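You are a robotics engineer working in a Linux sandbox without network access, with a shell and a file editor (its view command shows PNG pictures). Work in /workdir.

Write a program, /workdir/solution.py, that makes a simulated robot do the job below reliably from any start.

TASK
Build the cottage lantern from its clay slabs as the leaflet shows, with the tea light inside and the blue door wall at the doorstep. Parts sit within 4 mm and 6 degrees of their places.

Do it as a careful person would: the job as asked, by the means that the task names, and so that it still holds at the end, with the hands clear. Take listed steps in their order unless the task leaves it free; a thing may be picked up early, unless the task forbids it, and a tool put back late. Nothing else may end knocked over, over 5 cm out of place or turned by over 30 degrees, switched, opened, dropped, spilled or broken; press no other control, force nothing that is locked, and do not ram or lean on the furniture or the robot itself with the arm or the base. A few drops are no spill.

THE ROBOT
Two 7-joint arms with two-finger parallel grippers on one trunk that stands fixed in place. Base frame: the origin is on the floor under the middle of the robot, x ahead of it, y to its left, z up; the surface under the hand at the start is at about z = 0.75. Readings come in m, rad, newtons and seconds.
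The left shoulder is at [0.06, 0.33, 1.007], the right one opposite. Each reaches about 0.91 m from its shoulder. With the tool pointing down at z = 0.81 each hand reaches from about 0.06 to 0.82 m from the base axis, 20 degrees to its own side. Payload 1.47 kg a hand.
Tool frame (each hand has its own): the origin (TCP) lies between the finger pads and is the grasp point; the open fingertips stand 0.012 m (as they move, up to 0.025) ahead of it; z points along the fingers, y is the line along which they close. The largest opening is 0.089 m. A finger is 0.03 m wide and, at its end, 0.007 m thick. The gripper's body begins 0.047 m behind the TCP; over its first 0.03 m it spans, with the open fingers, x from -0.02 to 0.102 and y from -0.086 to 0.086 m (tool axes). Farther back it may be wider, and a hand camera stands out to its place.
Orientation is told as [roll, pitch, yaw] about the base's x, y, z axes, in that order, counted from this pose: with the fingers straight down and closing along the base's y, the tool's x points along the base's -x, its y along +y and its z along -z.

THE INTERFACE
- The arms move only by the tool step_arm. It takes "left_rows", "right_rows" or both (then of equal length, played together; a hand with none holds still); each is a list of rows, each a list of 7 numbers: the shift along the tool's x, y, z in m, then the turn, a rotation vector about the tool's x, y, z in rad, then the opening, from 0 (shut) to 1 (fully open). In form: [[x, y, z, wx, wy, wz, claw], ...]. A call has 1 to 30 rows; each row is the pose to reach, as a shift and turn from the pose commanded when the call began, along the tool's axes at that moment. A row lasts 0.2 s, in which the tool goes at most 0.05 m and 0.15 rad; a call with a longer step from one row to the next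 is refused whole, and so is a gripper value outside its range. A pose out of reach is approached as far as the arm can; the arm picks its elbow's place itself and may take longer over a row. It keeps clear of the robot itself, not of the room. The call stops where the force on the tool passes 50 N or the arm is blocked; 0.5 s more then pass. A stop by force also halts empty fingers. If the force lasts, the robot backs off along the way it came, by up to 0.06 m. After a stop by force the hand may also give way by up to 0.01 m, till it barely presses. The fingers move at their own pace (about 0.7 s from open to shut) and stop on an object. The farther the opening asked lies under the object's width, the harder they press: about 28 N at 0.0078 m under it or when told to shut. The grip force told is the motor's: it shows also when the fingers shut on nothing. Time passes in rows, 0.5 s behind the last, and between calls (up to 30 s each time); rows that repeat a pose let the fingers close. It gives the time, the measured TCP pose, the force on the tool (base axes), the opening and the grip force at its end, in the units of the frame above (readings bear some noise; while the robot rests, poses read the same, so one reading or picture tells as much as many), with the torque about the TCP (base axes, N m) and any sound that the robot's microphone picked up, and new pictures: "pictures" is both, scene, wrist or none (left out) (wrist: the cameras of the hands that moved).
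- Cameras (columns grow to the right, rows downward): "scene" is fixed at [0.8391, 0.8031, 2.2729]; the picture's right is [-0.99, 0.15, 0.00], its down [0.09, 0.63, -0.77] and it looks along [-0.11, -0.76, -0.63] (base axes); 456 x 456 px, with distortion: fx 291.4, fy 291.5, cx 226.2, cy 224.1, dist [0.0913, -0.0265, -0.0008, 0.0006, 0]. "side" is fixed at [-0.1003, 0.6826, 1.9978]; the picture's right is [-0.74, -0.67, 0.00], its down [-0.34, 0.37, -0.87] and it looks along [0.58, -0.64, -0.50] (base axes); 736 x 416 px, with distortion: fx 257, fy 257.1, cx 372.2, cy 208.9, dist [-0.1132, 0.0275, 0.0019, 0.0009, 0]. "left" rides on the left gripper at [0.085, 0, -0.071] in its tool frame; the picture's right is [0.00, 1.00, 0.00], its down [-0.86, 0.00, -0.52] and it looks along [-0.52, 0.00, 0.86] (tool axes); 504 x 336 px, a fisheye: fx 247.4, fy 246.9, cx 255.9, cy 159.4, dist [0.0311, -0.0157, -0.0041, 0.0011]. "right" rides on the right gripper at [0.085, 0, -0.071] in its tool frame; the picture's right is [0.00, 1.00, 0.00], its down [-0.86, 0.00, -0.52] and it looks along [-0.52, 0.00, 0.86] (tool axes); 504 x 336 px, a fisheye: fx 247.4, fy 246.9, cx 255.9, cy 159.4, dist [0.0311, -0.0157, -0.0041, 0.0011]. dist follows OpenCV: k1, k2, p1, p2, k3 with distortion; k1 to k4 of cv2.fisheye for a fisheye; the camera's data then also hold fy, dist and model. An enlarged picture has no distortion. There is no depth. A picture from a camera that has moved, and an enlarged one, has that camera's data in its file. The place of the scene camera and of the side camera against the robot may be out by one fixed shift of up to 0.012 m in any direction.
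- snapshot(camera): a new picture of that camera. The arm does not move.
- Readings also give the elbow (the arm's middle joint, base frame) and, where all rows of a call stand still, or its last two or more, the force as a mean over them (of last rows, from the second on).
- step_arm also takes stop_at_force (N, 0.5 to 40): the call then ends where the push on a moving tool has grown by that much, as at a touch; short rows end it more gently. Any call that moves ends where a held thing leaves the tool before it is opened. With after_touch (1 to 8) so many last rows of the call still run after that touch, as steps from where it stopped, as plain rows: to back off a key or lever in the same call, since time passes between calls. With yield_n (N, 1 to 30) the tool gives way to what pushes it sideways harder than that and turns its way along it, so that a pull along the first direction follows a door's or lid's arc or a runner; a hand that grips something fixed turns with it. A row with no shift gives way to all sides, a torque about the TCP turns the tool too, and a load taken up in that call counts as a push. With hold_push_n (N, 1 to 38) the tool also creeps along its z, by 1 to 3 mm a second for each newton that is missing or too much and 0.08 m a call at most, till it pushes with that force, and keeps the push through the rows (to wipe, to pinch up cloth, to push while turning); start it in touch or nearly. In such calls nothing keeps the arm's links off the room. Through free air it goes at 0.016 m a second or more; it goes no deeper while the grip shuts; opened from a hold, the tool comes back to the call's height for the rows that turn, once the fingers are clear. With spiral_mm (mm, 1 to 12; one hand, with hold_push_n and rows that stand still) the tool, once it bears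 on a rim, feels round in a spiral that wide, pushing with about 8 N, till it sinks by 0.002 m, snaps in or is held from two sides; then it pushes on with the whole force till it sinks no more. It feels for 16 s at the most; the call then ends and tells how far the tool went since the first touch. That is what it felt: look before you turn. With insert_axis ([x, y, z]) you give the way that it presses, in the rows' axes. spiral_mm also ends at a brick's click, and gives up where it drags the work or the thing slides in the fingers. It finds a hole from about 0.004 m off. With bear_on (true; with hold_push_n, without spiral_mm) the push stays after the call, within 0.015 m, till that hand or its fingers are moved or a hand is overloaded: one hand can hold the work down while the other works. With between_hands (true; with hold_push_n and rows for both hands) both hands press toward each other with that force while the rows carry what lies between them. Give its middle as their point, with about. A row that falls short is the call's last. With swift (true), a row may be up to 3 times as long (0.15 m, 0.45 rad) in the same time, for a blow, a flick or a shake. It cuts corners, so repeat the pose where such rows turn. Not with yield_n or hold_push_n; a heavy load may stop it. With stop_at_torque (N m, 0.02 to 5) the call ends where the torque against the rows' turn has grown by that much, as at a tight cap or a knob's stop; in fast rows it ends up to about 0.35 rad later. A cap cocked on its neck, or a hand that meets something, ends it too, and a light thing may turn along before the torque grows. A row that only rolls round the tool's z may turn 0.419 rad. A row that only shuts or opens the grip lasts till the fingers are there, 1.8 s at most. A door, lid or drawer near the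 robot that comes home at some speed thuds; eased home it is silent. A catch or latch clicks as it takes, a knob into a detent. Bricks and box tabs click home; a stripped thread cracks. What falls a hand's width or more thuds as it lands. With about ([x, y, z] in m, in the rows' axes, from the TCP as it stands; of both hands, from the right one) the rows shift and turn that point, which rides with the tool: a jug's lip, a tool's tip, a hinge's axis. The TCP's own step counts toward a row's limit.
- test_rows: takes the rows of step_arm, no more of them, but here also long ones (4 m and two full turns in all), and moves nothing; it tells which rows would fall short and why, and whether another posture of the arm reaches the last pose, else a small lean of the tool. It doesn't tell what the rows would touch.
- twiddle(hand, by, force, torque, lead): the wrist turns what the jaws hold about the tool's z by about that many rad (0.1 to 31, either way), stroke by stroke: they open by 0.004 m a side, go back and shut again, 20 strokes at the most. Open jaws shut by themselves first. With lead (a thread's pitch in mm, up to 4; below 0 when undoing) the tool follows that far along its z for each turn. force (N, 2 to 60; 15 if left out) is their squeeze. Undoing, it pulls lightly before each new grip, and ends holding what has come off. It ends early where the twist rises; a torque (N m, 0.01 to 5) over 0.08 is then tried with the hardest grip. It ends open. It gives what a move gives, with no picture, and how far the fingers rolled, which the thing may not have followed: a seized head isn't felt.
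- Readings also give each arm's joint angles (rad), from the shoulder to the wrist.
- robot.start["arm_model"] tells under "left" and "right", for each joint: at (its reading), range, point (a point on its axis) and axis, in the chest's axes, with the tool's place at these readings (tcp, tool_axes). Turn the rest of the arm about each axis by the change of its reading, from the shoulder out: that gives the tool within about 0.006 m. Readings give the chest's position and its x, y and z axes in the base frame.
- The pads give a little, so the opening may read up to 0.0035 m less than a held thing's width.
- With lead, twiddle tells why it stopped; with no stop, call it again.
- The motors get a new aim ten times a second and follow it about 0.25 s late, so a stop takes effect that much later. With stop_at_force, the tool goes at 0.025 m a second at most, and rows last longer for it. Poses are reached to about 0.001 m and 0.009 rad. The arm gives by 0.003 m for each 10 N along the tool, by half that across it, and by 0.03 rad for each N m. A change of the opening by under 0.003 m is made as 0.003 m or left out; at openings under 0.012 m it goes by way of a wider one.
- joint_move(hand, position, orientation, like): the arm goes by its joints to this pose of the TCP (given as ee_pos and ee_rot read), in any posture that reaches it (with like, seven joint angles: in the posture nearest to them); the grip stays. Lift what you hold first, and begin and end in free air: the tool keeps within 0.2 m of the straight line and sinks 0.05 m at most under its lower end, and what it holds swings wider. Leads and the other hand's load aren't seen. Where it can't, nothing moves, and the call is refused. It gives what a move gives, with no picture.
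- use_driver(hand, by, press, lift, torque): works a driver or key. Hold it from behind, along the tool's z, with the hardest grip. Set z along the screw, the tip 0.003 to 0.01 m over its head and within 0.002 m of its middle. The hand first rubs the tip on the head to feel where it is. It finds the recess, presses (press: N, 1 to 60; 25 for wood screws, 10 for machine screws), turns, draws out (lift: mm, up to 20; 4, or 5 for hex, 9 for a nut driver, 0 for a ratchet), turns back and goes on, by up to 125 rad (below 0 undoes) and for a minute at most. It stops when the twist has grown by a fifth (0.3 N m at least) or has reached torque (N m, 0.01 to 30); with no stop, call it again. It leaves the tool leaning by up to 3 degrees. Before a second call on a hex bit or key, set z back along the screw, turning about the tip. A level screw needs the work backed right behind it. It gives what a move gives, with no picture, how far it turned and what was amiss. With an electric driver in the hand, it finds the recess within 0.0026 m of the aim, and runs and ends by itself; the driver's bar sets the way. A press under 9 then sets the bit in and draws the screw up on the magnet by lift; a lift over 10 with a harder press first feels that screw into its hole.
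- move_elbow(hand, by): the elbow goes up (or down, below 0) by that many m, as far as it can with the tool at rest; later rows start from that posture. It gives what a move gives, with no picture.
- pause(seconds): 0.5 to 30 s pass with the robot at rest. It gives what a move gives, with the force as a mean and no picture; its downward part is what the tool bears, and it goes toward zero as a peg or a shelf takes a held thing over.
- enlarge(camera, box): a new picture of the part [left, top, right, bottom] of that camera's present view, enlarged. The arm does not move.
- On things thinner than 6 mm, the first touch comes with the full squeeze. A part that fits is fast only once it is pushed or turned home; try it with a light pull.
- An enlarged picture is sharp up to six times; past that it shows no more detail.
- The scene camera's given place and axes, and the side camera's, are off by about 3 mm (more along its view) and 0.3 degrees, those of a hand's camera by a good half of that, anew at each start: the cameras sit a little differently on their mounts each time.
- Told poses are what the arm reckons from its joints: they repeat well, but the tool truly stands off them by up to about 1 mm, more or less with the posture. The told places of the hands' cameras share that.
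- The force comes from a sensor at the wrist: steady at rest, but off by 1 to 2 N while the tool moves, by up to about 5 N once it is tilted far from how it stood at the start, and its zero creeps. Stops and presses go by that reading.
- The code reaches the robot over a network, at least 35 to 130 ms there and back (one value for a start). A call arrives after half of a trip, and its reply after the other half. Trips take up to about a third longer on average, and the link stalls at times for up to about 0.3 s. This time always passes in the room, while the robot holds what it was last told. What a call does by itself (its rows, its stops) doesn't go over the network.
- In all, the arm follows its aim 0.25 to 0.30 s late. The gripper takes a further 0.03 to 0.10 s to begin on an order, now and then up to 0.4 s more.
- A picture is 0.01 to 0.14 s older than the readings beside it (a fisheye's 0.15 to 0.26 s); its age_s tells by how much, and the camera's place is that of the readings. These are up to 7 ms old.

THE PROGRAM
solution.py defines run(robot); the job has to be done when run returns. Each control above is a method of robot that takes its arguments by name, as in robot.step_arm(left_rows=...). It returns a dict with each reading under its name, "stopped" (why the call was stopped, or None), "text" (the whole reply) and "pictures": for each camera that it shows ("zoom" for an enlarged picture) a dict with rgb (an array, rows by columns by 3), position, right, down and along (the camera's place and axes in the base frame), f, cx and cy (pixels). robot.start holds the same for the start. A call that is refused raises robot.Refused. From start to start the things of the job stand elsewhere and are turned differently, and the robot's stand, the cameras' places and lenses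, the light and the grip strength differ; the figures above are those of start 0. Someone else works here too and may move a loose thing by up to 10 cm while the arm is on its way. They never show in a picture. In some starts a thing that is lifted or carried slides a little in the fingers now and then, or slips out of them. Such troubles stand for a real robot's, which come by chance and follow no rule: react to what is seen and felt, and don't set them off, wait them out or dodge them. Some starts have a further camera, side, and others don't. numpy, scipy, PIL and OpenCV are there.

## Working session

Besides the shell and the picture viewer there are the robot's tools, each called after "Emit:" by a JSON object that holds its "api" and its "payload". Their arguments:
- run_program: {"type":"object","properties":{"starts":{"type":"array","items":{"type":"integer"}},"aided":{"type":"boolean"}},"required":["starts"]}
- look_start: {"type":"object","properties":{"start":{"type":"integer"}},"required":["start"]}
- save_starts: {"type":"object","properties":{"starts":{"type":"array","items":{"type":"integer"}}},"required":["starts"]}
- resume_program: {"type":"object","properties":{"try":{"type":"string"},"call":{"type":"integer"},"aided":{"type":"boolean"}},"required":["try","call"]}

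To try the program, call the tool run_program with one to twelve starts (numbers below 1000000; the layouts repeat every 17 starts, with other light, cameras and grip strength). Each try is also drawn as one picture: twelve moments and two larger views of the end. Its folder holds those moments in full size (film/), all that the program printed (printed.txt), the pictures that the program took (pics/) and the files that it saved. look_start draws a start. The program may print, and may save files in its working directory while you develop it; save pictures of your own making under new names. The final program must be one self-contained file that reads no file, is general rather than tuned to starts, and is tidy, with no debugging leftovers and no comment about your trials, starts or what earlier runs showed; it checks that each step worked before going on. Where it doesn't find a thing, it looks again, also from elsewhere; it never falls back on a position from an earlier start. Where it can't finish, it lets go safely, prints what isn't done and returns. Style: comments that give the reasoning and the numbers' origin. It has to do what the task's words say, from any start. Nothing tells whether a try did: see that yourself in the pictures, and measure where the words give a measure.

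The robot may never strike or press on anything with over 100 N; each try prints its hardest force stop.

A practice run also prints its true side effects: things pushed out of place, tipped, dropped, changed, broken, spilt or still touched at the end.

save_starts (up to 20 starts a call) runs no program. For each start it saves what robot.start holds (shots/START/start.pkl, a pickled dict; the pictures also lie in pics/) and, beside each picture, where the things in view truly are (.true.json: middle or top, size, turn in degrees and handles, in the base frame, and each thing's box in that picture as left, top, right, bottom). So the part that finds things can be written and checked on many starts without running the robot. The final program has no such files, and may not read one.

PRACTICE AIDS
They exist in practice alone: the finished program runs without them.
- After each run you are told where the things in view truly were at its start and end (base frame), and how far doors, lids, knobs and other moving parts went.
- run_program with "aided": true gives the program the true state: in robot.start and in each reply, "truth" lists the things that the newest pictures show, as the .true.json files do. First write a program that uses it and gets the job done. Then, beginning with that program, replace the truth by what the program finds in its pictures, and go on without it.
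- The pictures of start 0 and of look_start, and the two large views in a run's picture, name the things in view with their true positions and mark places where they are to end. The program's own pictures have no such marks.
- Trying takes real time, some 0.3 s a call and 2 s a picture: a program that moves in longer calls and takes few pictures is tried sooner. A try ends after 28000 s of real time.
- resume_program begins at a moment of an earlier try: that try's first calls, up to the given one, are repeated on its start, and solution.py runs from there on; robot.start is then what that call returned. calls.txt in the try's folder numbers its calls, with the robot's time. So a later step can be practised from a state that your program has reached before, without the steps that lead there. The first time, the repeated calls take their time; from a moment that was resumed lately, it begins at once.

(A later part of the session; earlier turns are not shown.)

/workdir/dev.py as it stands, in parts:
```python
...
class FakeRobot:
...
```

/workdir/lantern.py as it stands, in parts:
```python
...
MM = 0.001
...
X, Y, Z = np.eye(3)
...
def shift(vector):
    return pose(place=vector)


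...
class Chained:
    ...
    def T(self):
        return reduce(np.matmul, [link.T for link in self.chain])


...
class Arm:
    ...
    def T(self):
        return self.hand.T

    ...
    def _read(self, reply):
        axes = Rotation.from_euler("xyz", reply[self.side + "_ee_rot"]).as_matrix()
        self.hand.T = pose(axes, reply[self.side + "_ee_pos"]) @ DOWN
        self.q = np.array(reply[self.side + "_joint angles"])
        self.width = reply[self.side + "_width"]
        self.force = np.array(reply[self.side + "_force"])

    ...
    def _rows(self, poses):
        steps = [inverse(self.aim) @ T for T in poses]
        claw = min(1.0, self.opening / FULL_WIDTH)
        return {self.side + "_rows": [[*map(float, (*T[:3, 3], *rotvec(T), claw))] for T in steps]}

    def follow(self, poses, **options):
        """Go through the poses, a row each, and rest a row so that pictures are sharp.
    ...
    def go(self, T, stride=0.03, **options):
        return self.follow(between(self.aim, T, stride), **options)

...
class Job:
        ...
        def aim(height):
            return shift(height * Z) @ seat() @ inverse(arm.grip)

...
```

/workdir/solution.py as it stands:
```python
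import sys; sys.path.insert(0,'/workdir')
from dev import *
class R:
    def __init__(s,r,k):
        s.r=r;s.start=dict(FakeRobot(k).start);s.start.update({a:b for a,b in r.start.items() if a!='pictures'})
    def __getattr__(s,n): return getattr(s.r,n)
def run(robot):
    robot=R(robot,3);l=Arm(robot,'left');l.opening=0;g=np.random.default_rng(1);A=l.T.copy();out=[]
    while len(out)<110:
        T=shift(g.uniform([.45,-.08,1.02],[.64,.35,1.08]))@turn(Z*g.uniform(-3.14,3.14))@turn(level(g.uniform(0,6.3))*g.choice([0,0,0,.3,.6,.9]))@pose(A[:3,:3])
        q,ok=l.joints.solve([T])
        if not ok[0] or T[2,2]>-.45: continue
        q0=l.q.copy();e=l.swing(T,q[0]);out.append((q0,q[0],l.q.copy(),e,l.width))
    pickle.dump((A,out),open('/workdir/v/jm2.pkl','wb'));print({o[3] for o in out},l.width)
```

```bash
cd /workdir && cat dev.py wrap.py dev_sol.py sub.py
```

```text
from lantern import *
import json,glob,os
def loadpic(n):
    d=json.load(open(n+'.json'));d['rgb']=np.ascontiguousarray(cv2.imread(n+'.png')[...,::-1]);return d
def campose(d): 
    return pose(Rotation.from_matrix(np.array([d['right'],d['down'],d['along']]).T).as_matrix(),d['position'])
def overlay(view,traces,k=1,gamma=.7,label=''):
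    im=(255*(view.smooth[...,::-1]/255.)**gamma).astype('u1');im=cv2.resize(im,None,fx=k,fy=k,interpolation=cv2.INTER_CUBIC)
    for t in traces:
        if t.view is not view: continue
        P,g,l=t.match(.3*MM);u=view.project(P)[0]
        for p,ll in zip(u,l):
            cv2.circle(im,(int((p[0]+.5)*k*16-8),int((p[1]+.5)*k*16-8)),16,(0,255,0) if ll>.4 else (0,0,255),-1,cv2.LINE_AA,4)
    cv2.putText(im,label,(3,14),0,.5,(255,255,0),1)
    return im
def sheet(ims,cols,out,size=None):
    if size: ims=[cv2.resize(i,None,fx=size/max(i.shape),fy=size/max(i.shape),interpolation=cv2.INTER_AREA) for i in ims]
    h=max(i.shape[0] for i in ims);w=max(i.shape[1] for i in ims)
    ims=[np.pad(i,((0,h-i.shape[0]),(0,w-i.shape[1]),(0,0))) for i in ims]
    while len(ims)%cols: ims.append(np.zeros_like(ims[0]))
    cv2.imwrite(out,np.vstack([np.hstack(ims[i:i+cols]) for i in range(0,len(ims),cols)]))
NAMES={'green floor slab':'floor slab','battery tea light':'tea light','brown corner post':'corner post','crested roof piece':'crested roof'}
def truth_pose(t):
    kind=NAMES.get(t['name'],t['name']);sh=SHAPES[kind]
    return kind,shift(t['centre'])@turn(Z*t['yaw']*DEG)@shift(-sh.middle)
def truths(s):
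    th={}
    for f in glob.glob(f'/workdir/shots/{s}/pics/*.true.json'):
        for t in json.load(open(f))['things']: th[(t['name'],tuple(t['centre']))]=t
    return list(th.values())
import pickle
def survey_pics(s):
    f=sorted(glob.glob(f'/workdir/runs/0[01][08]_start{s}/survey.pkl'))[-1]
    d=pickle.load(open(f,'rb'));return [(side,T,w,p) for k,side,T,w,p in d['pics'] if k=='survey'],d['mounts']
def ortho(view,z,xr=(.25,1.0),yr=(-.65,.55),res=.001):
    x,y=np.meshgrid(np.arange(xr[1],xr[0],-res),np.arange(yr[1],yr[0],-res),indexing='ij')
    P=np.stack([x,y,np.full_like(x,z)],-1);u=view.project(P)[0]
    return sample(np.ascontiguousarray(view.smooth[...,::-1]).astype('u1'),u),view.shows(P)

PAL=np.array([(200,170,110),(90,110,130),(0,0,0),(0,200,0),(120,60,20),(255,0,0),(255,255,0),(0,80,255),(255,255,255),(200,0,200),(255,255,255)],'u1')[:,::-1]
def classmap(v):
    e=v.evidence;k=e[GREEN:].argmax(0)+GREEN;m=e[GREEN:].max(0)
    im=np.where((m>0)[...,None],PAL[k],np.where((e[BOARD]>0.3)[...,None],PAL[0],60)).astype('u1');return im
def survey_views(s):
    d=pickle.load(open(sorted(glob.glob(f'/workdir/runs/0[01][08]_start{s}/survey.pkl'))[-1],'rb'))
    pics,m=survey_pics(s);mounts={};vs=[]
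    for sd in m:
        k,_,T,w,p=[x for x in d['pics'] if x[0]=='fingers' and x[1]==sd][0] if s else [x for x in d['pics'] if x[0]=='survey' and x[1]==sd][2]
        best=[]
        for dz in(-3,0,3):
            l=Link(m[sd],[2,2,2,.03,.03,.03]);l.T=shift(Z*dz*MM)@l.T
            B=hand_bodies(np.eye(4),w);fit(B[:2],[View(p,[l])],B[2:],reach=2*MM,cameras=True);best.append((B[0].support+B[1].support,l.T))
        mounts[sd]=Link(max(best,key=lambda b:b[0])[1],[.4,.4,.4,.15,.15,.15])
    wood={sd:wood_tone([View(p,[]) for q,_,_,p in pics if q==sd]) for sd in m}
    for sd,_,w,p in pics:
        tool=Link(campose(p)@inverse(m[sd]),[.4,.4,.4,.07,.07,.07])
        v=View(p,[tool,mounts[sd]],hand_bodies(tool,w));v.side=sd;v.wood=wood[sd];vs.append(v)
    return vs
def draw(vs,B,out='v/a.png',cols=4,size=None,hide=True):
    ims=[]
    for v in vs:
        tr=[Trace(b,v,[*B,*v.hiders] if hide else [b],1*MM) for b in B]
        ims.append(overlay(v,[t for t in tr if len(t.points)],gamma=.9))
    sheet(ims,cols,out,size)

import io,copyreg,time,sys
np.set_printoptions(precision=2,suppress=True,linewidth=170)
ALL=dict(SHAPES,finger=FINGER,rack=RACK,palm=PALM)
class P(pickle.Pickler):
    def persistent_id(s,o):
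        if isinstance(o,Shape): return next((k for k,v in ALL.items() if v is o),None)
        if getattr(o,'IS_ROBOT',0) is True: return 'robot'
    def reducer_override(s,o):
        if isinstance(o,View):
            d=dict(o.__dict__);d['smooth']=cv2.imencode('.png',(o.smooth*256).astype('u2'))[1];d['evidence']=None
            return (mkview,(d,))
        return NotImplemented
def mkview(d):
    v=View.__new__(View);v.__dict__.update(d);v.smooth=cv2.imdecode(d['smooth'],-1).astype('f4')/256;return v
class U(pickle.Unpickler):
    def persistent_load(s,k): return ALL.get(k)
def dump(o,f): P(open(f,'wb')).dump(o)
def load(f): return U(open(f,'rb')).load()
def short(k): return k.replace(' wall','').replace('corner ','').replace('ridge ','').replace('floor ','')
def report(scene,tr,lim=3):
    """errors of the loose things against truth records"""
    out=[];E=[]
    for t in (scene.slab,*scene.parts):
        if t.state==LOST: out.append(short(t.kind)+':LOST');continue
        c=apply(t.T,t.shape.middle);d=[(norm(c-x['centre']),x) for x in tr if NAMES.get(x['name'],x['name'])==t.kind]
        tilt=np.arccos(np.clip(t.T[2,2],-1,1))/DEG
        if not d or (t.kind=='crested roof' and min(x[0] for x in d)>.05):
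            out.append(f"{short(t.kind)}@{(c*1000).round().astype(int)}t{tilt:.0f}");continue
        e,x=min(d,key=lambda x:x[0]);E.append(e*1000)
        a=difference(t.kind,t.T,truth_pose(x)[1])[1]/DEG if not x['tilt'] else abs(tilt-x['tilt'])
        if e*1000>lim or a>5: out.append(f"{short(t.kind)}:err{e*1000:.0f}/{a:.0f}d")
    return f"med {np.median(E):.1f} "+' '.join(out)
class FakeRobot:
    IS_ROBOT=True
    def __init__(s,k): s.start=pickle.load(open(f'/workdir/shots/{k}/start.pkl','rb'))
"""dev wrapper: logs, dumps and overlays around lantern.py (a frozen copy is imported by solution.py)"""
import traceback
from dev import *
import lantern as L
LOG=None;ROB=None;N=[0]
def log(*a): print(f"[{ROB.n}]",*a,file=LOG,flush=True)
class Proxy:
    IS_ROBOT=True
    def __init__(s,r): s.r=r;s.start=r.start;s.Refused=r.Refused;s.n=0;s.truth={};s.last=[];s.calls=open('mycalls.txt','w');s.t=0
    def __getattr__(s,name):
        f=getattr(s.r,name)
        def g(**k):
            s.n+=1
            try: r=f(**k)
            except s.Refused as e: log('REFUSED',name,str(e)[:200]);raise
            s.t=r.get('time',s.t)
            side=k.get('hand') or k.get('camera') or ('left' if 'left_rows' in k else 'right')
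            if name!='test_rows' and side in('left','right') and side+'_ee_pos' in r:
                rows=k.get(side+'_rows')
                print(s.n,f"{s.t:.1f}",name,side[0],(len(rows),(np.array(rows[-1][:3])*1000).round(1).tolist(),round(rows[-1][6]*88.8)) if rows else '',
                      (np.array(r[side+'_ee_pos'])*1000).round(1),'F',np.array(r[side+'_force']),'w',round(r[side+'_width']*1000,1),(r.get('stopped') or '')[:70],file=s.calls,flush=True)
            if r.get('stopped') and 'stop_at_force' not in k: log('STOP',name,r['stopped'][:200])
            snd=[l for l in r.get('text','').split('\n') if 'sound' in l.lower() or 'heard' in l.lower()]
            if snd: log('SOUND',snd)
            if r.get('truth'): s.last=r['truth'];s.seen+=r['truth']
            return r
        return g
def patch(cls,name):
    def deco(f):
        old=getattr(cls,name);setattr(cls,name,lambda *a,**k:f(old,*a,**k))
    return deco
def terr(part):
    d=[np.array(x['centre'])-apply(part.T,part.shape.middle) for x in ROB.last if NAMES.get(x['name'],x['name'])==part.kind]
    return (min(d,key=norm)*1000).round(1) if d else ''
def jpg(view,bodies,name):
    tr=[Trace(b,view,[*bodies,*view.hiders],MM) for b in bodies]
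    cv2.imwrite(f'{ROB.n:03d}{name}.jpg',overlay(view,[t for t in tr if len(t.points)],gamma=.8,label=f'{ROB.n}{name}'))
@patch(Scene,'take_stock')
def _(old,sc,views):
    dump((sc,views),f'{ROB.n:03d}stock.pkl');old(sc,views)
    log('stock',report(sc,ROB.seen) if ROB.seen else [short(p.kind) for p in sc.parts if p.state==LOST]);ROB.seen=[]
    dump(sc,f'{ROB.n:03d}scene.pkl');draw(views,sc.bodies()+[sc.board],f'{ROB.n:03d}stock.jpg')
@patch(Scene,'refit')
def _(old,sc,thing,T,views,*a,**k):
    if len(views)>1: return old(sc,thing,T,views,*a,**k)
    if thing.state!=PLACED: dump((sc,thing,views),f'{ROB.n:03d}refit.pkl')
    b=old(sc,thing,T,views,*a,**k);b.kind=thing.kind;d=difference(thing.kind,T,b.T)
    log(f"  {'check' if thing.state==PLACED else 'refit'} s{b.support:.2f} c{b.colour:.2f} moved {d[0]*1000:.1f} {d[1]/DEG:.1f}d",terr(b))
    if thing.state!=PLACED: jpg(views[0],[b],'r')
    return b
@patch(Scene,'follow_slide')
def _(old,sc,part,view):
    dump((sc,view,part),f'{ROB.n:03d}line.pkl');g=part.chain[2].T.copy();r=old(sc,part,view);H=part.chain[2].T@inverse(g)
    if norm(H[:3,3])>1e-5: log('  SLID',H[:3,3]*1000,rotvec(H)/DEG,r)
    return r
@patch(Scene,'line_up')
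def _(old,sc,view,held=None,*a,**k):
    held or dump((sc,view,held),f'{ROB.n:03d}line.pkl');s0=sc.site.T.copy();r=old(sc,view,held,*a,**k)
    s=f"  line {norm((sc.site.T-s0)[:3,3])*1000:.1f} {rotvec(inverse(s0)@sc.site.T)[2]/DEG:.1f}d s{sc.slab.support:.2f}/{sc.slab.seen*1000:.0f}"
    if held:
        m=held.chain[1].moved();s+=f" held {m[0]*1000:.1f} {m[2]*1000:.1f} {m[4]/DEG:.1f}d s{held.support:.2f}"
    else: s+=' '+' '.join(f"{short(p.kind)[:4]}:{p.support:.1f}/{norm(p.chain[1].moved()[:3])*1000:.1f}" for p in sc.placed() if p.seen>.03 and (p.support<.55 or norm(p.chain[1].moved()[:3])>.0015))
    log(s);jpg(view,[sc.slab,*sc.placed()]+[held]*(held is not None),'l');return r
@patch(Job,'lower')
def _(old,job,arm,aim,entry,*a,**k):
    n=ROB.n;r=old(job,arm,aim,entry,*a,**k);log('  lower',ROB.n-n,'to',((arm.T-aim(0))[:3,3]*1000).round(1),'F',arm.force.round(0),'' if r else 'BLOCKED');return r
old_next=L.next_leg
def next_leg(sc,arms,place):
    t=time.time();leg,part=old_next(sc,arms,place)
    if leg.action:
        T=(part.T if leg.action=='take' else leg.pose)@leg.hold
        log(f"{short(place.kind)} {leg.action}:{leg.arm.side[0]} c{leg.cost:.1f} t{np.arccos(min(1,-T[2,2]))/DEG:.0f} w{leg.width*1000:.0f} at {(T[:3,3]*1000).round()} {time.time()-t:.0f}s")
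    else: log(short(place.kind),'NO LEG');dump(sc,f'{ROB.n:03d}noleg.pkl')
    return leg,part
L.next_leg=next_leg
def say(*a): log('SAY',*a);print(f"[{ROB.n}]",*a)
L.print=say
def run(robot):
    global LOG,ROB
    LOG=open('log.txt','w');ROB=Proxy(robot);ROB.seen=[];t=time.time()
    try: L.run(ROB)
    except Exception: s=traceback.format_exc();log(s);print(s[-600:])
    print('calls',ROB.n,'sim',round(ROB.t),'real',round(time.time()-t))
import sys; sys.path.insert(0,'/workdir')
from wrap import run
def sub(path, old, new, count=1):
    path='/workdir/src/'+path
    s=open(path).read(); assert old in s, (path, old); open(path,'w').write(s.replace(old,new,count))
def cut(path, start, end, new):
    path='/workdir/src/'+path
    s=open(path).read(); a=s.index(start); b=s.index(end,a) if end else len(s); open(path,'w').write(s[:a]+new+s[b:])
```

```bash
cd /workdir && ls runs | tr '\n' ' '; ls runs/013_start3 | head -100 | tr '\n' ' '; echo; cat t10.py; grep -v '^\[[0-9]*\]   ' runs/013_start3/log.txt | cut -c1-220
```

```text
002_start0 003_start0 004_start0 005_start0 006_start11 006_start2 007_start0 008_start0 009_start0 010_start1 010_start11 010_start16 010_start2 010_start3 010_start6 010_start8 011_start0 012_start0 013_start0 013_start3 014_start3 015_start3 016_start3 020scene.pkl 020stock.jpg 020stock.pkl 025r.jpg 025refit.pkl 033l.jpg 033line.pkl 035l.jpg 035line.pkl 039l.jpg 039line.pkl 043r.jpg 043refit.pkl 051l.jpg 051line.pkl 053l.jpg 053line.pkl 057l.jpg 057line.pkl 061r.jpg 061refit.pkl 083scene.pkl 083stock.jpg 083stock.pkl 088r.jpg 088refit.pkl 096l.jpg 096line.pkl 098l.jpg 098line.pkl 102l.jpg 102line.pkl 106r.jpg 106refit.pkl 114l.jpg 114line.pkl 116l.jpg 116line.pkl 120l.jpg 120line.pkl 123r.jpg 123refit.pkl 131l.jpg 131line.pkl 133l.jpg 133line.pkl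 137l.jpg 137line.pkl 141r.jpg 141refit.pkl 148l.jpg 148line.pkl 150l.jpg 150line.pkl 155l.jpg 155line.pkl 161r.jpg 161refit.pkl 169l.jpg 169line.pkl 171l.jpg 171line.pkl 180r.jpg 180refit.pkl 187l.jpg 187line.pkl 189l.jpg 189line.pkl 191l.jpg 191line.pkl 196l.jpg 196line.pkl 201r.jpg 201refit.pkl 209l.jpg 209line.pkl 211l.jpg 211line.pkl 220r.jpg 220refit.pkl 227l.jpg 227line.pkl 229l.jpg 229line.pkl 234l.jpg 234line.pkl 239r.jpg 239refit.pkl 246l.jpg 246line.pkl 248l.jpg 248line.pkl 253l.jpg 253line.pkl 258r.jpg 258refit.pkl 265l.jpg 265line.pkl 267l.jpg 267line.pkl 
from dev import *
for s in map(int,sys.argv[1:]):
    vs=survey_views(s);t0=time.time();sc=Scene()
    for v in vs: sc.read(v)
    sc.take_stock(vs)
    print(s,round(time.time()-t0),report(sc,truths(s)))
    dump(sc,f'v/scene{s}.pkl')
    draw([vs[k] for k in (0,2,4,6,3,7)],sc.bodies()+[sc.board],cols=3,out=f'v/s{s}.png')
[20] stock med 1.6 beam:err2/6d chimney roof@[ 718 -262  801]t0 crested roof@[ 802 -397  790]t4 crested roof@[ 673 -515  790]t5 chimney pot@[ 557 -392  771]t0
[20] tea light take:r c1.9 t20 w38 at [ 454. -200.  788.] 3s
[29] tea light place:r c0.8 t0 w38 at [ 682. -102.  813.] 0s
[39] post take:r c1.2 t0 w24 at [ 563. -351.  837.] 0s
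[47] post place:r c1.0 t0 w24 at [ 724. -164.  844.] 0s
[57] post take:r c1.4 t15 w24 at [ 634. -343.  837.] 0s
[65] STOP step_arm stopped in row 8 (right hand): the held thing left the tool; the commanded pose is now the measured one
[65] SAY Looking again: the corner post has slipped out of the fingers
[83] stock med 1.5 beam:err2/7d chimney roof@[ 718 -262  801]t0 crested roof@[ 805 -397  791]t4 crested roof@[ 674 -515  790]t5 chimney pot@[ 558 -392  772]t0
[83] post take:r c1.4 t15 w24 at [ 625. -350.  837.] 0s
[92] post place:r c0.9 t15 w24 at [722. -40. 844.] 0s
[102] post take:r c0.5 t0 w24 at [ 574. -166.  851.] 0s
[110] post place:r c0.3 t0 w24 at [ 640. -164.  857.] 0s
[120] post take:r c0.5 t0 w24 at [ 688. -417.  838.] 0s
[127] post place:r c0.3 t0 w24 at [640. -40. 843.] 0s
[137] long grey take:r c2.4 t15 w8 at [527.  88. 803.] 0s
[145] long grey place:r c1.9 t15 w8 at [ 724. -104.  825.] 0s
[155] short grey take:l c6.1 t0 w8 at [526. 222. 804.] 5s
[165] short grey park:l c5.8 t0 w8 at [497.  -3. 804.] 1s
[174] short grey take:r c0.6 t0 w8 at [497.  -3. 804.] 0s
[184] short grey place:r c0.3 t0 w8 at [ 684. -164.  826.] 0s
[196] short grey take:l c7.6 t0 w8 at [597. 223. 809.] 3s
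[205] short grey park:l c6.9 t0 w8 at [497.  -4. 809.] 1s
[214] short grey take:r c1.6 t0 w8 at [497.  -3. 804.] 0s
[224] short grey place:r c1.4 t0 w8 at [681. -40. 826.] 0s
[234] door take:r c1.2 t0 w8 at [597.  92. 804.] 0s
[243] door place:r c0.5 t0 w8 at [ 642. -101.  826.] 0s
[253] window take:r c3.4 t15 w8 at [667.  89. 803.] 0s
[262] window place:r c1.7 t15 w8 at [ 724. -103.  863.] 0s
[273] window take:l c3.3 t15 w8 at [737.  97. 803.] 0s
[281] STOP step_arm stopped in row 8 (left hand): the held thing left the tool; the commanded pose is now the measured one
[281] SAY Looking again: the window wall has slipped out of the fingers
[302] stock med 1.3 beam:err2/7d chimney roof@[ 718 -262  801]t0 crested roof@[ 804 -397  791]t4 crested roof@[ 673 -514  790]t4 chimney pot@[ 558 -392  772]t0
[302] window take:l c3.2 t15 w8 at [737.  97. 803.] 0s
[310] window place:l c1.7 t15 w8 at [640. -99. 864.] 0s
[321] gable take:l c5.3 t30 w8 at [666. 232. 826.] 0s
[329] gable place:l c3.7 t30 w8 at [ 673. -164.  886.] 0s
[331] REFUSED joint_move it found no way there; nothing moved
[333] REFUSED joint_move it found no way there; nothing moved
[335] REFUSED joint_move it found no way there; nothing moved
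[337] REFUSED joint_move it found no way there; nothing moved
[339] REFUSED joint_move it found no way there; nothing moved
[341] REFUSED joint_move it found no way there; nothing moved
[343] REFUSED joint_move it found no way there; nothing moved
[345] REFUSED joint_move it found no way there; nothing moved
[347] REFUSED joint_move it found no way there; nothing moved
[349] REFUSED joint_move it found no way there; nothing moved
[351] REFUSED joint_move it found no way there; nothing moved
[353] REFUSED joint_move it found no way there; nothing moved
[355] REFUSED joint_move it found no way there; nothing moved
[357] REFUSED joint_move it found no way there; nothing moved
[359] REFUSED joint_move it found no way there; nothing moved
[361] REFUSED joint_move it found no way there; nothing moved
[363] REFUSED joint_move it found no way there; nothing moved
[365] REFUSED joint_move it found no way there; nothing moved
[367] REFUSED joint_move it found no way there; nothing moved
[369] REFUSED joint_move it found no way there; nothing moved
[371] REFUSED joint_move it found no way there; nothing moved
[372] REFUSED joint_move it found no way there; nothing moved
[374] REFUSED joint_move it found no way there; nothing moved
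[375] REFUSED joint_move it found no way there; nothing moved
[375] SAY Looking again: the left arm stopped: it found no way there; nothing moved
[403] stock med 1.7 beam:err2/7d chimney roof@[ 718 -263  801]t0 crested roof@[ 802 -397  790]t4 crested roof@[ 672 -511  793]t1 chimney pot@[ 557 -392  772]t0
[403] gable take:r c0.7 t0 w8 at [517. -45. 824.] 0s
[412] gable place:r c0.4 t0 w8 at [ 682. -165.  883.] 0s
[423] gable take:l c2.2 t15 w8 at [737. 226. 823.] 0s
[432] gable place:l c1.2 t15 w8 at [678. -39. 884.] 0s
[443] beam take:r c1.8 t6 w14 at [ 524. -185.  793.] 0s
[452] beam place:r c0.7 t0 w14 at [ 682. -103.  905.] 0s
[462] crested roof take:r c0.9 t1 w10 at [ 672. -512.  840.] 0s
[469] SAY Looking again: the fingers met something on their way to the crested roof
[488] stock med 1.1 chimney roof@[ 718 -262  801]t0 crested roof@[ 802 -396  791]t4 crested roof@[ 672 -511  793]t2 chimney pot@[ 557 -391  772]t0
[488] crested roof take:r c0.9 t2 w10 at [ 673. -512.  840.] 0s
[495] SAY Looking again: the fingers met something on their way to the crested roof
[513] stock med 1.1 chimney roof@[ 718 -262  801]t0 crested roof@[ 803 -396  791]t4 crested roof@[ 673 -510  794]t1 chimney pot@[ 557 -392  772]t0
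[513] crested roof take:r c3.7 t30 w10 at [ 665. -512.  839.] 0s
[521] SAY Looking again: the fingers met something on their way to the crested roof
```

```bash
cd /workdir && cut -c1-130 runs/013_start0/log.txt | sed -n 1,400p | awk 'NR<=14 || (NR>=76 && NR<=175)'
```

```text
[20] stock med 1.8 chimney roof@[ 636 -413  801]t0 crested roof@[ 656 -326  795]t0 chimney pot@[ 537 -385  772]t0
[20] tea light take:r c1.4 t0 w38 at [ 483. -153.  794.] 2s
[25]   refit s0.88 c0.75 moved 1.1 0.8d [-1.9 -0.2 -0.8]
[29] tea light place:r c0.8 t0 w38 at [622. -76. 813.] 0s
[33]   line 0.7 0.1d s0.86/622 held -0.3 -0.1 -0.5d s0.73
[35]   line 0.6 0.0d s0.85/761 held -0.1 -0.2 -0.6d s0.71
[37]   line 0.2 -0.0d s0.86/753 held -0.2 -0.2 -0.6d s0.72
[39]   line 0.0 -0.0d s0.86/748 held -0.2 -0.2 -0.6d s0.71
[40]   lower 1 to [-0.2  0.1  2.5] F [ 0. -0.  0.] 
[43]   line 0.5 -0.0d s0.82/753 
[43]   check s0.88 c0.69 moved 0.7 0.1d [-1.2 -0.3 -1.2]
[43] post take:r c1.1 t0 w24 at [ 398. -198.  828.] 0s
[48]   refit s0.90 c0.92 moved 0.7 0.5d [-1.5 -1.3 -0.1]
[52] post place:r c0.9 t0 w24 at [664. -14. 844.] 0s
[193]   line 1.5 0.0d s0.83/431 held -0.4 -0.1 -0.1d s0.88
[195]   line 0.4 -0.1d s0.76/289 held -0.6 0.2 0.1d s0.87
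[197]   lower 2 to [ 0.6 -0.6 -0.2] F [-1.  0. -0.] 
[200]   line 0.9 0.1d s0.79/260 long:0.5/1.1
[200]   check s0.85 c0.26 moved 0.1 0.5d [-0.9 -0.1  0.4]
[200] short grey take:l c6.0 t0 w8 at [467. 250. 804.] 3s
[205]   refit s0.88 c0.49 moved 1.9 1.6d [-1.6  0.3  0. ]
[209] short grey park:l c5.8 t0 w8 at [477.  25. 804.] 1s
[213]   line 0.9 0.3d s0.71/262 held -0.7 -0.2 -0.2d s0.86
[215]   line 1.0 0.4d s0.61/218 held -0.6 -0.1 0.1d s0.87
[216]   lower 1 to [ 0.  -0.5 -0. ] F [-1. -0. -0.] 
[218] short grey take:r c0.5 t0 w8 at [477.  25. 804.] 0s
[224]   refit s0.88 c0.74 moved 1.7 0.6d [-1.5 -0.1  0.4]
[228] short grey place:r c0.3 t0 w8 at [ 623. -136.  825.] 0s
[231]   line 1.8 -0.7d s0.83/491 held 0.1 0.6 0.6d s0.90
[233]   line 0.8 0.0d s0.84/438 held 0.2 0.0 0.3d s0.87
[235]   line 0.4 -0.1d s0.84/428 held 0.0 0.5 0.6d s0.87
[237]   lower 2 to [-0.5  0.4  0.4] F [-1.  0.  0.] 
[240]   line 0.4 0.1d s0.82/386 
[240]   check s0.91 c0.72 moved 0.2 0.5d [-1.7  0.4  0.7]
[240] door take:r c0.7 t0 w8 at [537. 120. 804.] 0s
[245]   refit s0.94 c0.89 moved 0.5 0.5d [-0.4 -0.9  0.1]
[249] door place:r c0.4 t0 w8 at [580. -75. 825.] 0s
[252]   line 1.2 -0.1d s0.76/494 held -0.4 0.4 0.5d s0.91
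[254]   line 0.4 0.0d s0.78/488 held -0.2 -0.1 0.0d s0.89
[256]   line 0.3 -0.0d s0.73/483 held -0.5 0.5 0.4d s0.89
[258]   lower 2 to [ 0.1  0.6 -0.5] F [-2. -0.  3.] 
[261]   line 0.6 0.2d s0.80/470 long:0.1/1.1 shor:0.5/0.4
[261]   check s0.96 c0.96 moved 0.3 0.6d [-1.5 -0.3  0.2]
[261] window take:r c1.5 t15 w8 at [607. 116. 803.] 0s
[266]   refit s0.94 c0.90 moved 1.2 0.6d [-1.2 -0.2  0.6]
[270] window place:r c0.7 t15 w8 at [664. -79. 864.] 0s
[273]   line 2.1 -0.4d s0.78/596 held -0.2 -0.1 0.1d s0.88
[275]   line 2.5 0.2d s0.78/564 held -0.2 -0.1 0.1d s0.91
[277]   line 0.2 -0.0d s0.80/520 held -0.2 -0.1 0.1d s0.91
[278]   lower 1 to [-0.3  0.6 36. ] F [-1.  0. -1.] BLOCKED
[280]   line 0.1 0.0d s0.78/507 held -0.2 -0.1 0.1d s0.93
[281]   lower 1 to [ 1.7 -0.3 37.9] F [-0. -0.  2.] BLOCKED
[283]   line 0.2 -0.0d s0.78/509 held -0.2 -0.1 0.0d s0.92
[285]   line 0.3 0.0d s0.78/509 held -0.2 -0.1 0.0d s0.92
[287]   line 0.2 0.0d s0.79/525 held -0.2 -0.1 0.1d s0.92
[288]   lower 1 to [ 0.4  0.  -0.3] F [-1. -0.  4.] 
[291]   line 0.9 -0.0d s0.72/598 shor:0.3/1.3
[291]   check s0.95 c0.80 moved 0.6 0.9d [-2.  -1.7  0.1]
[291] window take:l c0.8 t0 w8 at [678. 120. 804.] 0s
[295]   refit s0.93 c0.93 moved 0.9 1.2d [-0.6 -1.5 -0.4]
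[299] window place:l c0.6 t0 w8 at [581. -75. 864.] 0s
[302]   line 1.5 -0.0d s0.68/396 held -1.2 -0.3 -0.3d s0.87
[304]   line 0.3 -0.0d s0.70/417 held -1.4 0.0 0.1d s0.83
[306]   line 0.4 -0.1d s0.66/412 held -1.4 0.0 -0.2d s0.85
[307]   lower 1 to [ 0.1 -0.6 36.8] F [-1. -0.  0.] BLOCKED
[309]   line 0.3 0.0d s0.66/410 held -1.4 0.0 -0.1d s0.88
[311]   line 0.3 0.1d s0.67/407 held -1.4 0.1 -0.0d s0.88
[312]   lower 1 to [ 0.2 -0.4 36.4] F [-1. -0. -0.] BLOCKED
[314]   line 0.5 0.0d s0.65/415 held -1.4 0.1 -0.1d s0.86
[315]   lower 1 to [-0.  -0.7 -0.3] F [-2.  0.  2.] 
[318]   line 0.3 0.1d s0.68/446 long:0.6/2.0 shor:0.5/1.0
[318]   check s0.92 c0.91 moved 2.2 2.0d [-1.4 -3.3  1.1]
[318] gable NO LEG
[318] gable NO LEG
[318] SAY Looking again: no way is found to get the gable wall into its place
[338] stock med 1.5 chimney roof@[ 637 -413  801]t0 crested roof@[ 656 -325  795]t0 chimney pot@[ 538 -385  772]t0
[338] gable take:l c1.0 t0 w8 at [608. 250. 824.] 0s
[342]   refit s0.94 c0.91 moved 1.1 0.6d [-1.8 -0.2 -0.3]
[346] gable place:l c0.7 t0 w8 at [622. -13. 884.] 0s
[349]   line 1.3 -0.2d s0.77/270 held -0.6 0.3 0.1d s0.92
[351]   line 0.7 -0.1d s0.71/273 held -0.5 0.2 0.0d s0.91
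[352]   lower 1 to [ 0.4 -0.1 -0.2] F [-2.  0.  3.] 
[355]   line 1.3 -0.0d s0.77/294 long:0.7/1.8 post:0.3/0.3
[355]   check s0.90 c0.78 moved 0.1 0.2d [-1.2 -0.2  0. ]
[355] gable take:l c2.2 t15 w8 at [679. 246. 823.] 0s
[359]   refit s0.95 c0.97 moved 0.9 0.3d [-1.1 -1.9 -1. ]
[363] gable place:l c1.7 t15 w8 at [ 618. -138.  883.] 0s
[367]   line 1.5 0.2d s0.82/220 held -0.8 -0.7 -0.1d s0.96
[369]   line 0.3 0.0d s0.83/226 held -0.8 -0.6 -0.1d s0.95
[371]   line 0.7 0.0d s0.84/218 held -0.8 -0.6 -0.1d s0.95
[373]   line 0.3 0.0d s0.83/228 held -0.8 -0.6 -0.1d s0.95
[374]   lower 1 to [ 0.4 -0.2 39. ] F [-1. -0.  0.] BLOCKED
[376]   line 0.4 -0.0d s0.84/231 held -0.8 -0.6 -0.1d s0.96
[378]   line 0.2 0.0d s0.84/223 held -0.8 -0.6 -0.1d s0.95
[380]   line 0.0 -0.0d s0.84/231 held -0.8 -0.6 -0.1d s0.95
[381]   lower 1 to [ 0.3 -0.3 39. ] F [-1. -0.  0.] BLOCKED
[383]   line 0.1 0.0d s0.85/220 held -0.8 -0.6 -0.1d s0.94
[385]   line 0.2 0.0d s0.83/231 held -0.8 -0.6 -0.1d s0.96
[387]   line 0.1 -0.0d s0.83/223 held -0.8 -0.6 -0.1d s0.96
[388]   lower 1 to [ 0.3 -0.5  0.5] F [-1. -0. -0.] 
[391]   line 0.6 -0.0d s0.69/383 post:0.8/1.9 post:0.5/0.4
[391]   check s0.95 c0.94 moved 0.3 0.5d [-1.4 -1.6 -0.5]
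[391] beam take:r c1.1 t5 w14 at [445. -33. 794.] 0s
[396]   refit s0.76 c0.96 moved 2.6 3.9d [-0.8 -0.4  2.2]
[400] beam place:r c0.3 t0 w14 at [624. -75. 905.] 0s
[404]   SLID [-0.81 -0.05  2.85] [-0.34  2.23  0.15] True
[404]   line 0.9 0.0d s0.59/549 held 0.1 0.1 0.1d s0.77
[406]   line 0.7 -0.0d s0.53/536 held 0.0 0.1 0.2d s0.73
[407]   lower 1 to [ 0.6  0.5 -0.3] F [-1.  0.  1.] 
[410]   line 0.9 -0.0d s0.63/591 long:0.4/0.0 post:0.4/0.7
[410]   check s0.74 c0.87 moved 1.0 1.0d [-2.2 -1.   1.6]
[410] crested roof take:r c0.8 t0 w10 at [ 656. -325.  842.] 0s
[414]   refit s0.74 c0.97 moved 4.4 0.5d [-0.5 93.4 -1.3]
[418] crested roof place:r c0.6 t0 w10 at [624. -20. 933.] 0s
```

```bash
cd /workdir && sed -n 304,316p runs/013_start0/mycalls.txt | cut -c1-170; sed -n 304,310p runs/013_start0/calls.txt | cut -c1-200; sed -n 371,376p runs/013_start0/mycalls.txt | cut -c1-170; cat solution.py | head -30
```

```text
419 719.1 step_arm r (3, [0.0, -0.1, -59.9], 0) [ 655.4 -329.4  962.1] F [-0.7  0.3 -0.7] w 10.0 
420 720.7 joint_move r  [ 597.3  -34.1 1080.9] F [-0.7  0.2 -0.9] w 10.0 
421 722.7 step_arm r (7, [14.3, 26.5, 100.0], 0) [623.9 -20.2 981.2] F [-0.8  0.3 -0.8] w 10.0 
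423 725.3 step_arm r (7, [-1.7, -0.8, 25.8], 0) [623.4 -21.5 955.1] F [-0.7  0.1 -0.8] w 10.0 
425 726.8 step_arm r (2, [-0.8, -0.3, 0.1], 0) [623.2 -22.4 955.3] F [-0.8  0.2 -0.9] w 10.0 
427 728.3 step_arm r (2, [-0.2, -0.3, 0.4], 0) [622.3 -22.2 955. ] F [-0.8  0.1 -0.8] w 10.0 
429 732.4 step_arm r (15, [0.2, 0.5, 24.5], 0) [623.2 -21.9 933.9] F [-1.4 -0.1  3.8] w 10.0 
430 734.5 step_arm r (2, [0.0, 0.0, 0.0], 18) [623.1 -21.9 934. ] F [-0.7  0.2  0.4] w 18.4 
431 736.8 step_arm r (8, [0.0, 0.0, -60.0], 18) [622.7 -21.9 990. ] F [-0.8  0.4  0.3] w 18.4 
433 738.7 step_arm r (2, [0.0, 0.0, 0.0], 26) [622.7 -21.9 989.8] F [-0.8  0.3  0.2] w 26.4 
434 742.7 joint_move r  [ 656.1 -235.5  932.2] F [-0.7  0.2  0.2] w 26.4 
435 744.0 step_arm r (3, [0.0, 0.0, 30.0], 26) [ 656.1 -235.6  901.4] F [-0.7  0.1  0.4] w 26.4 
437 745.3 step_arm r (2, [1.3, -0.2, 15.0], 26) [ 656.  -236.6  886.6] F [-0.8  0.2  0.5] w 26.4 
304 540.9 s step_arm
305 542.2 s step_arm
306 542.3 s enlarge
307 543.7 s step_arm
308 543.8 s enlarge
309 546.5 s step_arm
310 547.7 s step_arm
import sys; sys.path.insert(0,'/workdir')
from dev import *
class R:
    def __init__(s,r,k):
        s.r=r;s.start=dict(FakeRobot(k).start);s.start.update({a:b for a,b in r.start.items() if a!='pictures'})
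    def __getattr__(s,n): return getattr(s.r,n)
def run(robot):
    robot=R(robot,3);l=Arm(robot,'left');l.opening=0;g=np.random.default_rng(1);A=l.T.copy();out=[]
    while len(out)<110:
        T=shift(g.uniform([.45,-.08,1.02],[.64,.35,1.08]))@turn(Z*g.uniform(-3.14,3.14))@turn(level(g.uniform(0,6.3))*g.choice([0,0,0,.3,.6,.9]))@pose(A[:3,:3])
        q,ok=l.joints.solve([T])
        if not ok[0] or T[2,2]>-.45: continue
        q0=l.q.copy();e=l.swing(T,q[0]);out.append((q0,q[0],l.q.copy(),e,l.width))
    pickle.dump((A,out),open('/workdir/v/jm2.pkl','wb'));print({o[3] for o in out},l.width)
```

View /workdir/runs/013_start0/306l.jpg

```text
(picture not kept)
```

```bash
cd /workdir && cat > solution.py <<'E'
import sys; sys.path.insert(0,'/workdir')
from dev import *
class R:
    def __init__(s,r,k):
        s.r=r;s.start=dict(FakeRobot(k).start);s.start.update({a:b for a,b in r.start.items() if a!='pictures'})
    def __getattr__(s,n): return getattr(s.r,n)
def run(robot):
    robot=R(robot,0);a=Arm(robot,'left');a.opening=0;A=a.T.copy()
    ax,ay=A[:3,0],A[:3,1]
    def depth(): return round((A[2,3]-a.T[2,3])*1000-4,1)
    def off(): return (np.array([(a.T-A)[:3,3]@ax,(a.T-A)[:3,3]@ay])*1000).round(1)
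    first=True
    for dx,dy in [(0,0),(-1.5,0),(1.5,0),(0,1.5),(0,-1.5),(3,0),(-3,0),(0,3),(2,-2)]:
        B=shift((dx*ax+dy*ay)*MM)@A
        a.go(shift(6*MM*Z)@B,.005);a.go(B,.005)
        s=a.follow([shift(-h*MM*Z)@B for h in np.arange(1.5,14,1.5)],stop_at_force=5)
        out=[dx,dy,'5N',depth(),off()]
        if s:
            t=time.time();d=(-Z@a.aim[:3,:3]).tolist()
            r=robot.step_arm(**a._rows([a.aim]*2),hold_push_n=8,spiral_mm=4,insert_axis=d);a._read(r);a.aim=a.T
            out+=['spiral',depth(),off(),a.force,(r['stopped'] or '')[:150]]
            if first: print(r['text'][:500]);first=False
        print(*out,a.width)
        a.go(shift((A[2,3]+.006-a.T[2,3])*Z)@a.T,.005)
E
```

```text
(no output)
```

Emit:
{"api": "resume_program", "payload": {"try": "013_start0", "call": 308}}

```text
start 0: the program ran to its end; ended at 631 s after 39 calls; force stops 0; side effects: ct upper1 is still touched; picture: runs/017_start0/film.png
truly, at the start (base frame, m): green floor slab middle [0.62, -0.076, 0.773], turned -90.0 degrees; battery tea light middle [0.481, -0.153, 0.778], turned 165.0 degrees; brown corner post middle [0.532, -0.466, 0.806], turned -31.0 degrees; brown corner post middle [0.397, -0.199, 0.796], turned 54.0 degrees; brown corner post middle [0.535, -0.21, 0.806], turned -40.0 degrees; brown corner post middle [0.718, -0.551, 0.762], turned -7.0 degrees; door wall middle [0.537, 0.119, 0.779], turned -90.0 degrees; long grey wall middle [0.467, 0.12, 0.779], turned -90.0 degrees; short grey wall middle [0.467, 0.25, 0.779], turned -90.0 degrees; short grey wall middle [0.537, 0.249, 0.779], turned -90.0 degrees; window wall middle [0.607, 0.119, 0.779], turned -90.0 degrees; window wall middle [0.677, 0.118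, 0.779], turned -90.0 degrees; gable wall middle [0.607, 0.249, 0.795], turned -90.0 degrees; gable wall middle [0.677, 0.248, 0.795], turned -90.0 degrees; ridge beam middle [0.445, -0.033, 0.778], turned -56.0 degrees; crested roof piece middle [0.655, -0.236, 0.795], turned -90.0 degrees
truly, at the end (base frame, m): green floor slab middle [0.621, -0.077, 0.773], turned -90.0 degrees; battery tea light middle [0.621, -0.076, 0.796], turned 146.0 degrees; brown corner post middle [0.579, -0.014, 0.812], turned 90.0 degrees; brown corner post middle [0.663, -0.015, 0.812], turned 0.0 degrees; brown corner post middle [0.662, -0.139, 0.812], turned -91.0 degrees; brown corner post middle [0.578, -0.138, 0.812], turned 180.0 degrees; door wall middle [0.579, -0.077, 0.801], turned -90.0 degrees; long grey wall middle [0.663, -0.076, 0.801], turned 90.0 degrees; short grey wall middle [0.612, -0.138, 0.816], turned -4.0 degrees; short grey wall middle [0.622, -0.015, 0.801], turned 180.0 degrees; window wall middle [0.663, -0.076, 0.839], turned -90.0 degrees; window wall middle [0.582, -0.079, 0.889], turned 90.0 degrees; gable wall middle [0.607, 0.249, 0.795], turned -90.0 degrees; gable wall middle [0.677, 0.248, 0.795], turned -90.0 degrees; ridge beam middle [0.445, -0.033, 0.778], turned -56.0 degrees; crested roof piece middle [0.655, -0.237, 0.795], turned -90.0 degrees
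0 0 5N 9.8 [-0.6  0.2] 0.008
-1.5 0 5N 9.7 [-1.4 -0.5] 0.008
time: 561.1
left_ee_pos: [0.5807, -0.0775, 0.8641]
left_ee_rot: [0.0, -0.002, 1.567]
left_force: [-1.3, 0.1, -0.1]
left_mean force: [-1.38, 0.4, 1.69]
left_ft_torque: [-0.05, -0.13, -0.02]
left_width: 0.008
left_finger_force: 28.4
left_joint angles: [0.632, 0.77, 0.051, 1.223, -0.04, 1.15, -0.888]
left_elbow: [0.2529, 0.1851, 1.1809]
right_ee_pos: [0.3599, -0.4801, 1.0799]
right_ee_rot: [-0.004, -0.004, 3.14]
right_force: [-0.4, 0.1, 0.1]
right_mean force: [-0.45, 0.11, 0.02]
right_ft_torque: [-
1.5 0 5N 0.5 [ 1.8 -1.2] spiral 38.3 [ 0.  -0.9] [-1.3  0.1 -0.1] stopped in row 2 (left hand): it sank and bears again, or is held from two sides; the commanded pose is now the measured one 0.008
0 1.5 5N 10.0 [0.1 0.7] 0.008
0 -1.5 5N 0.0 [ 0.2 -2.5] spiral 7.7 [-1.4  0. ] [-1.4 -0.2 -0.1] stopped in row 2 (left hand): it sank and bears again, or is held from two sides; the commanded pose is now the measured one 0.008
3 0 5N 0.5 [ 3.2 -0.5] spiral 12.2 [6.4 4. ] [-0.6  0.7  5.7]  0.008
-3 0 5N 9.5 [-3.2 -0.1] 0.008
0 3 5N 9.6 [-0.2  3. ] 0.008
2 -2 5N 9.5 [ 1.6 -2.5] 0.008
```

```bash
cd /workdir && ls runs/017_start0 runs/017_start0/film; python3 - <<'E'
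import cv2
im=cv2.imread('runs/017_start0/film.png');print(im.shape)
E
```

```text
runs/017_start0:
calls.txt
film
film.png
pics
printed.txt
solution.py

runs/017_start0/film:
00_0s.png
01_27s.png
02_64s.png
03_95s.png
04_122s.png
05_154s.png
06_193s.png
07_246s.png
08_307s.png
09_407s.png
10_510s.png
11_631s.png
(1000, 1280, 3)
```

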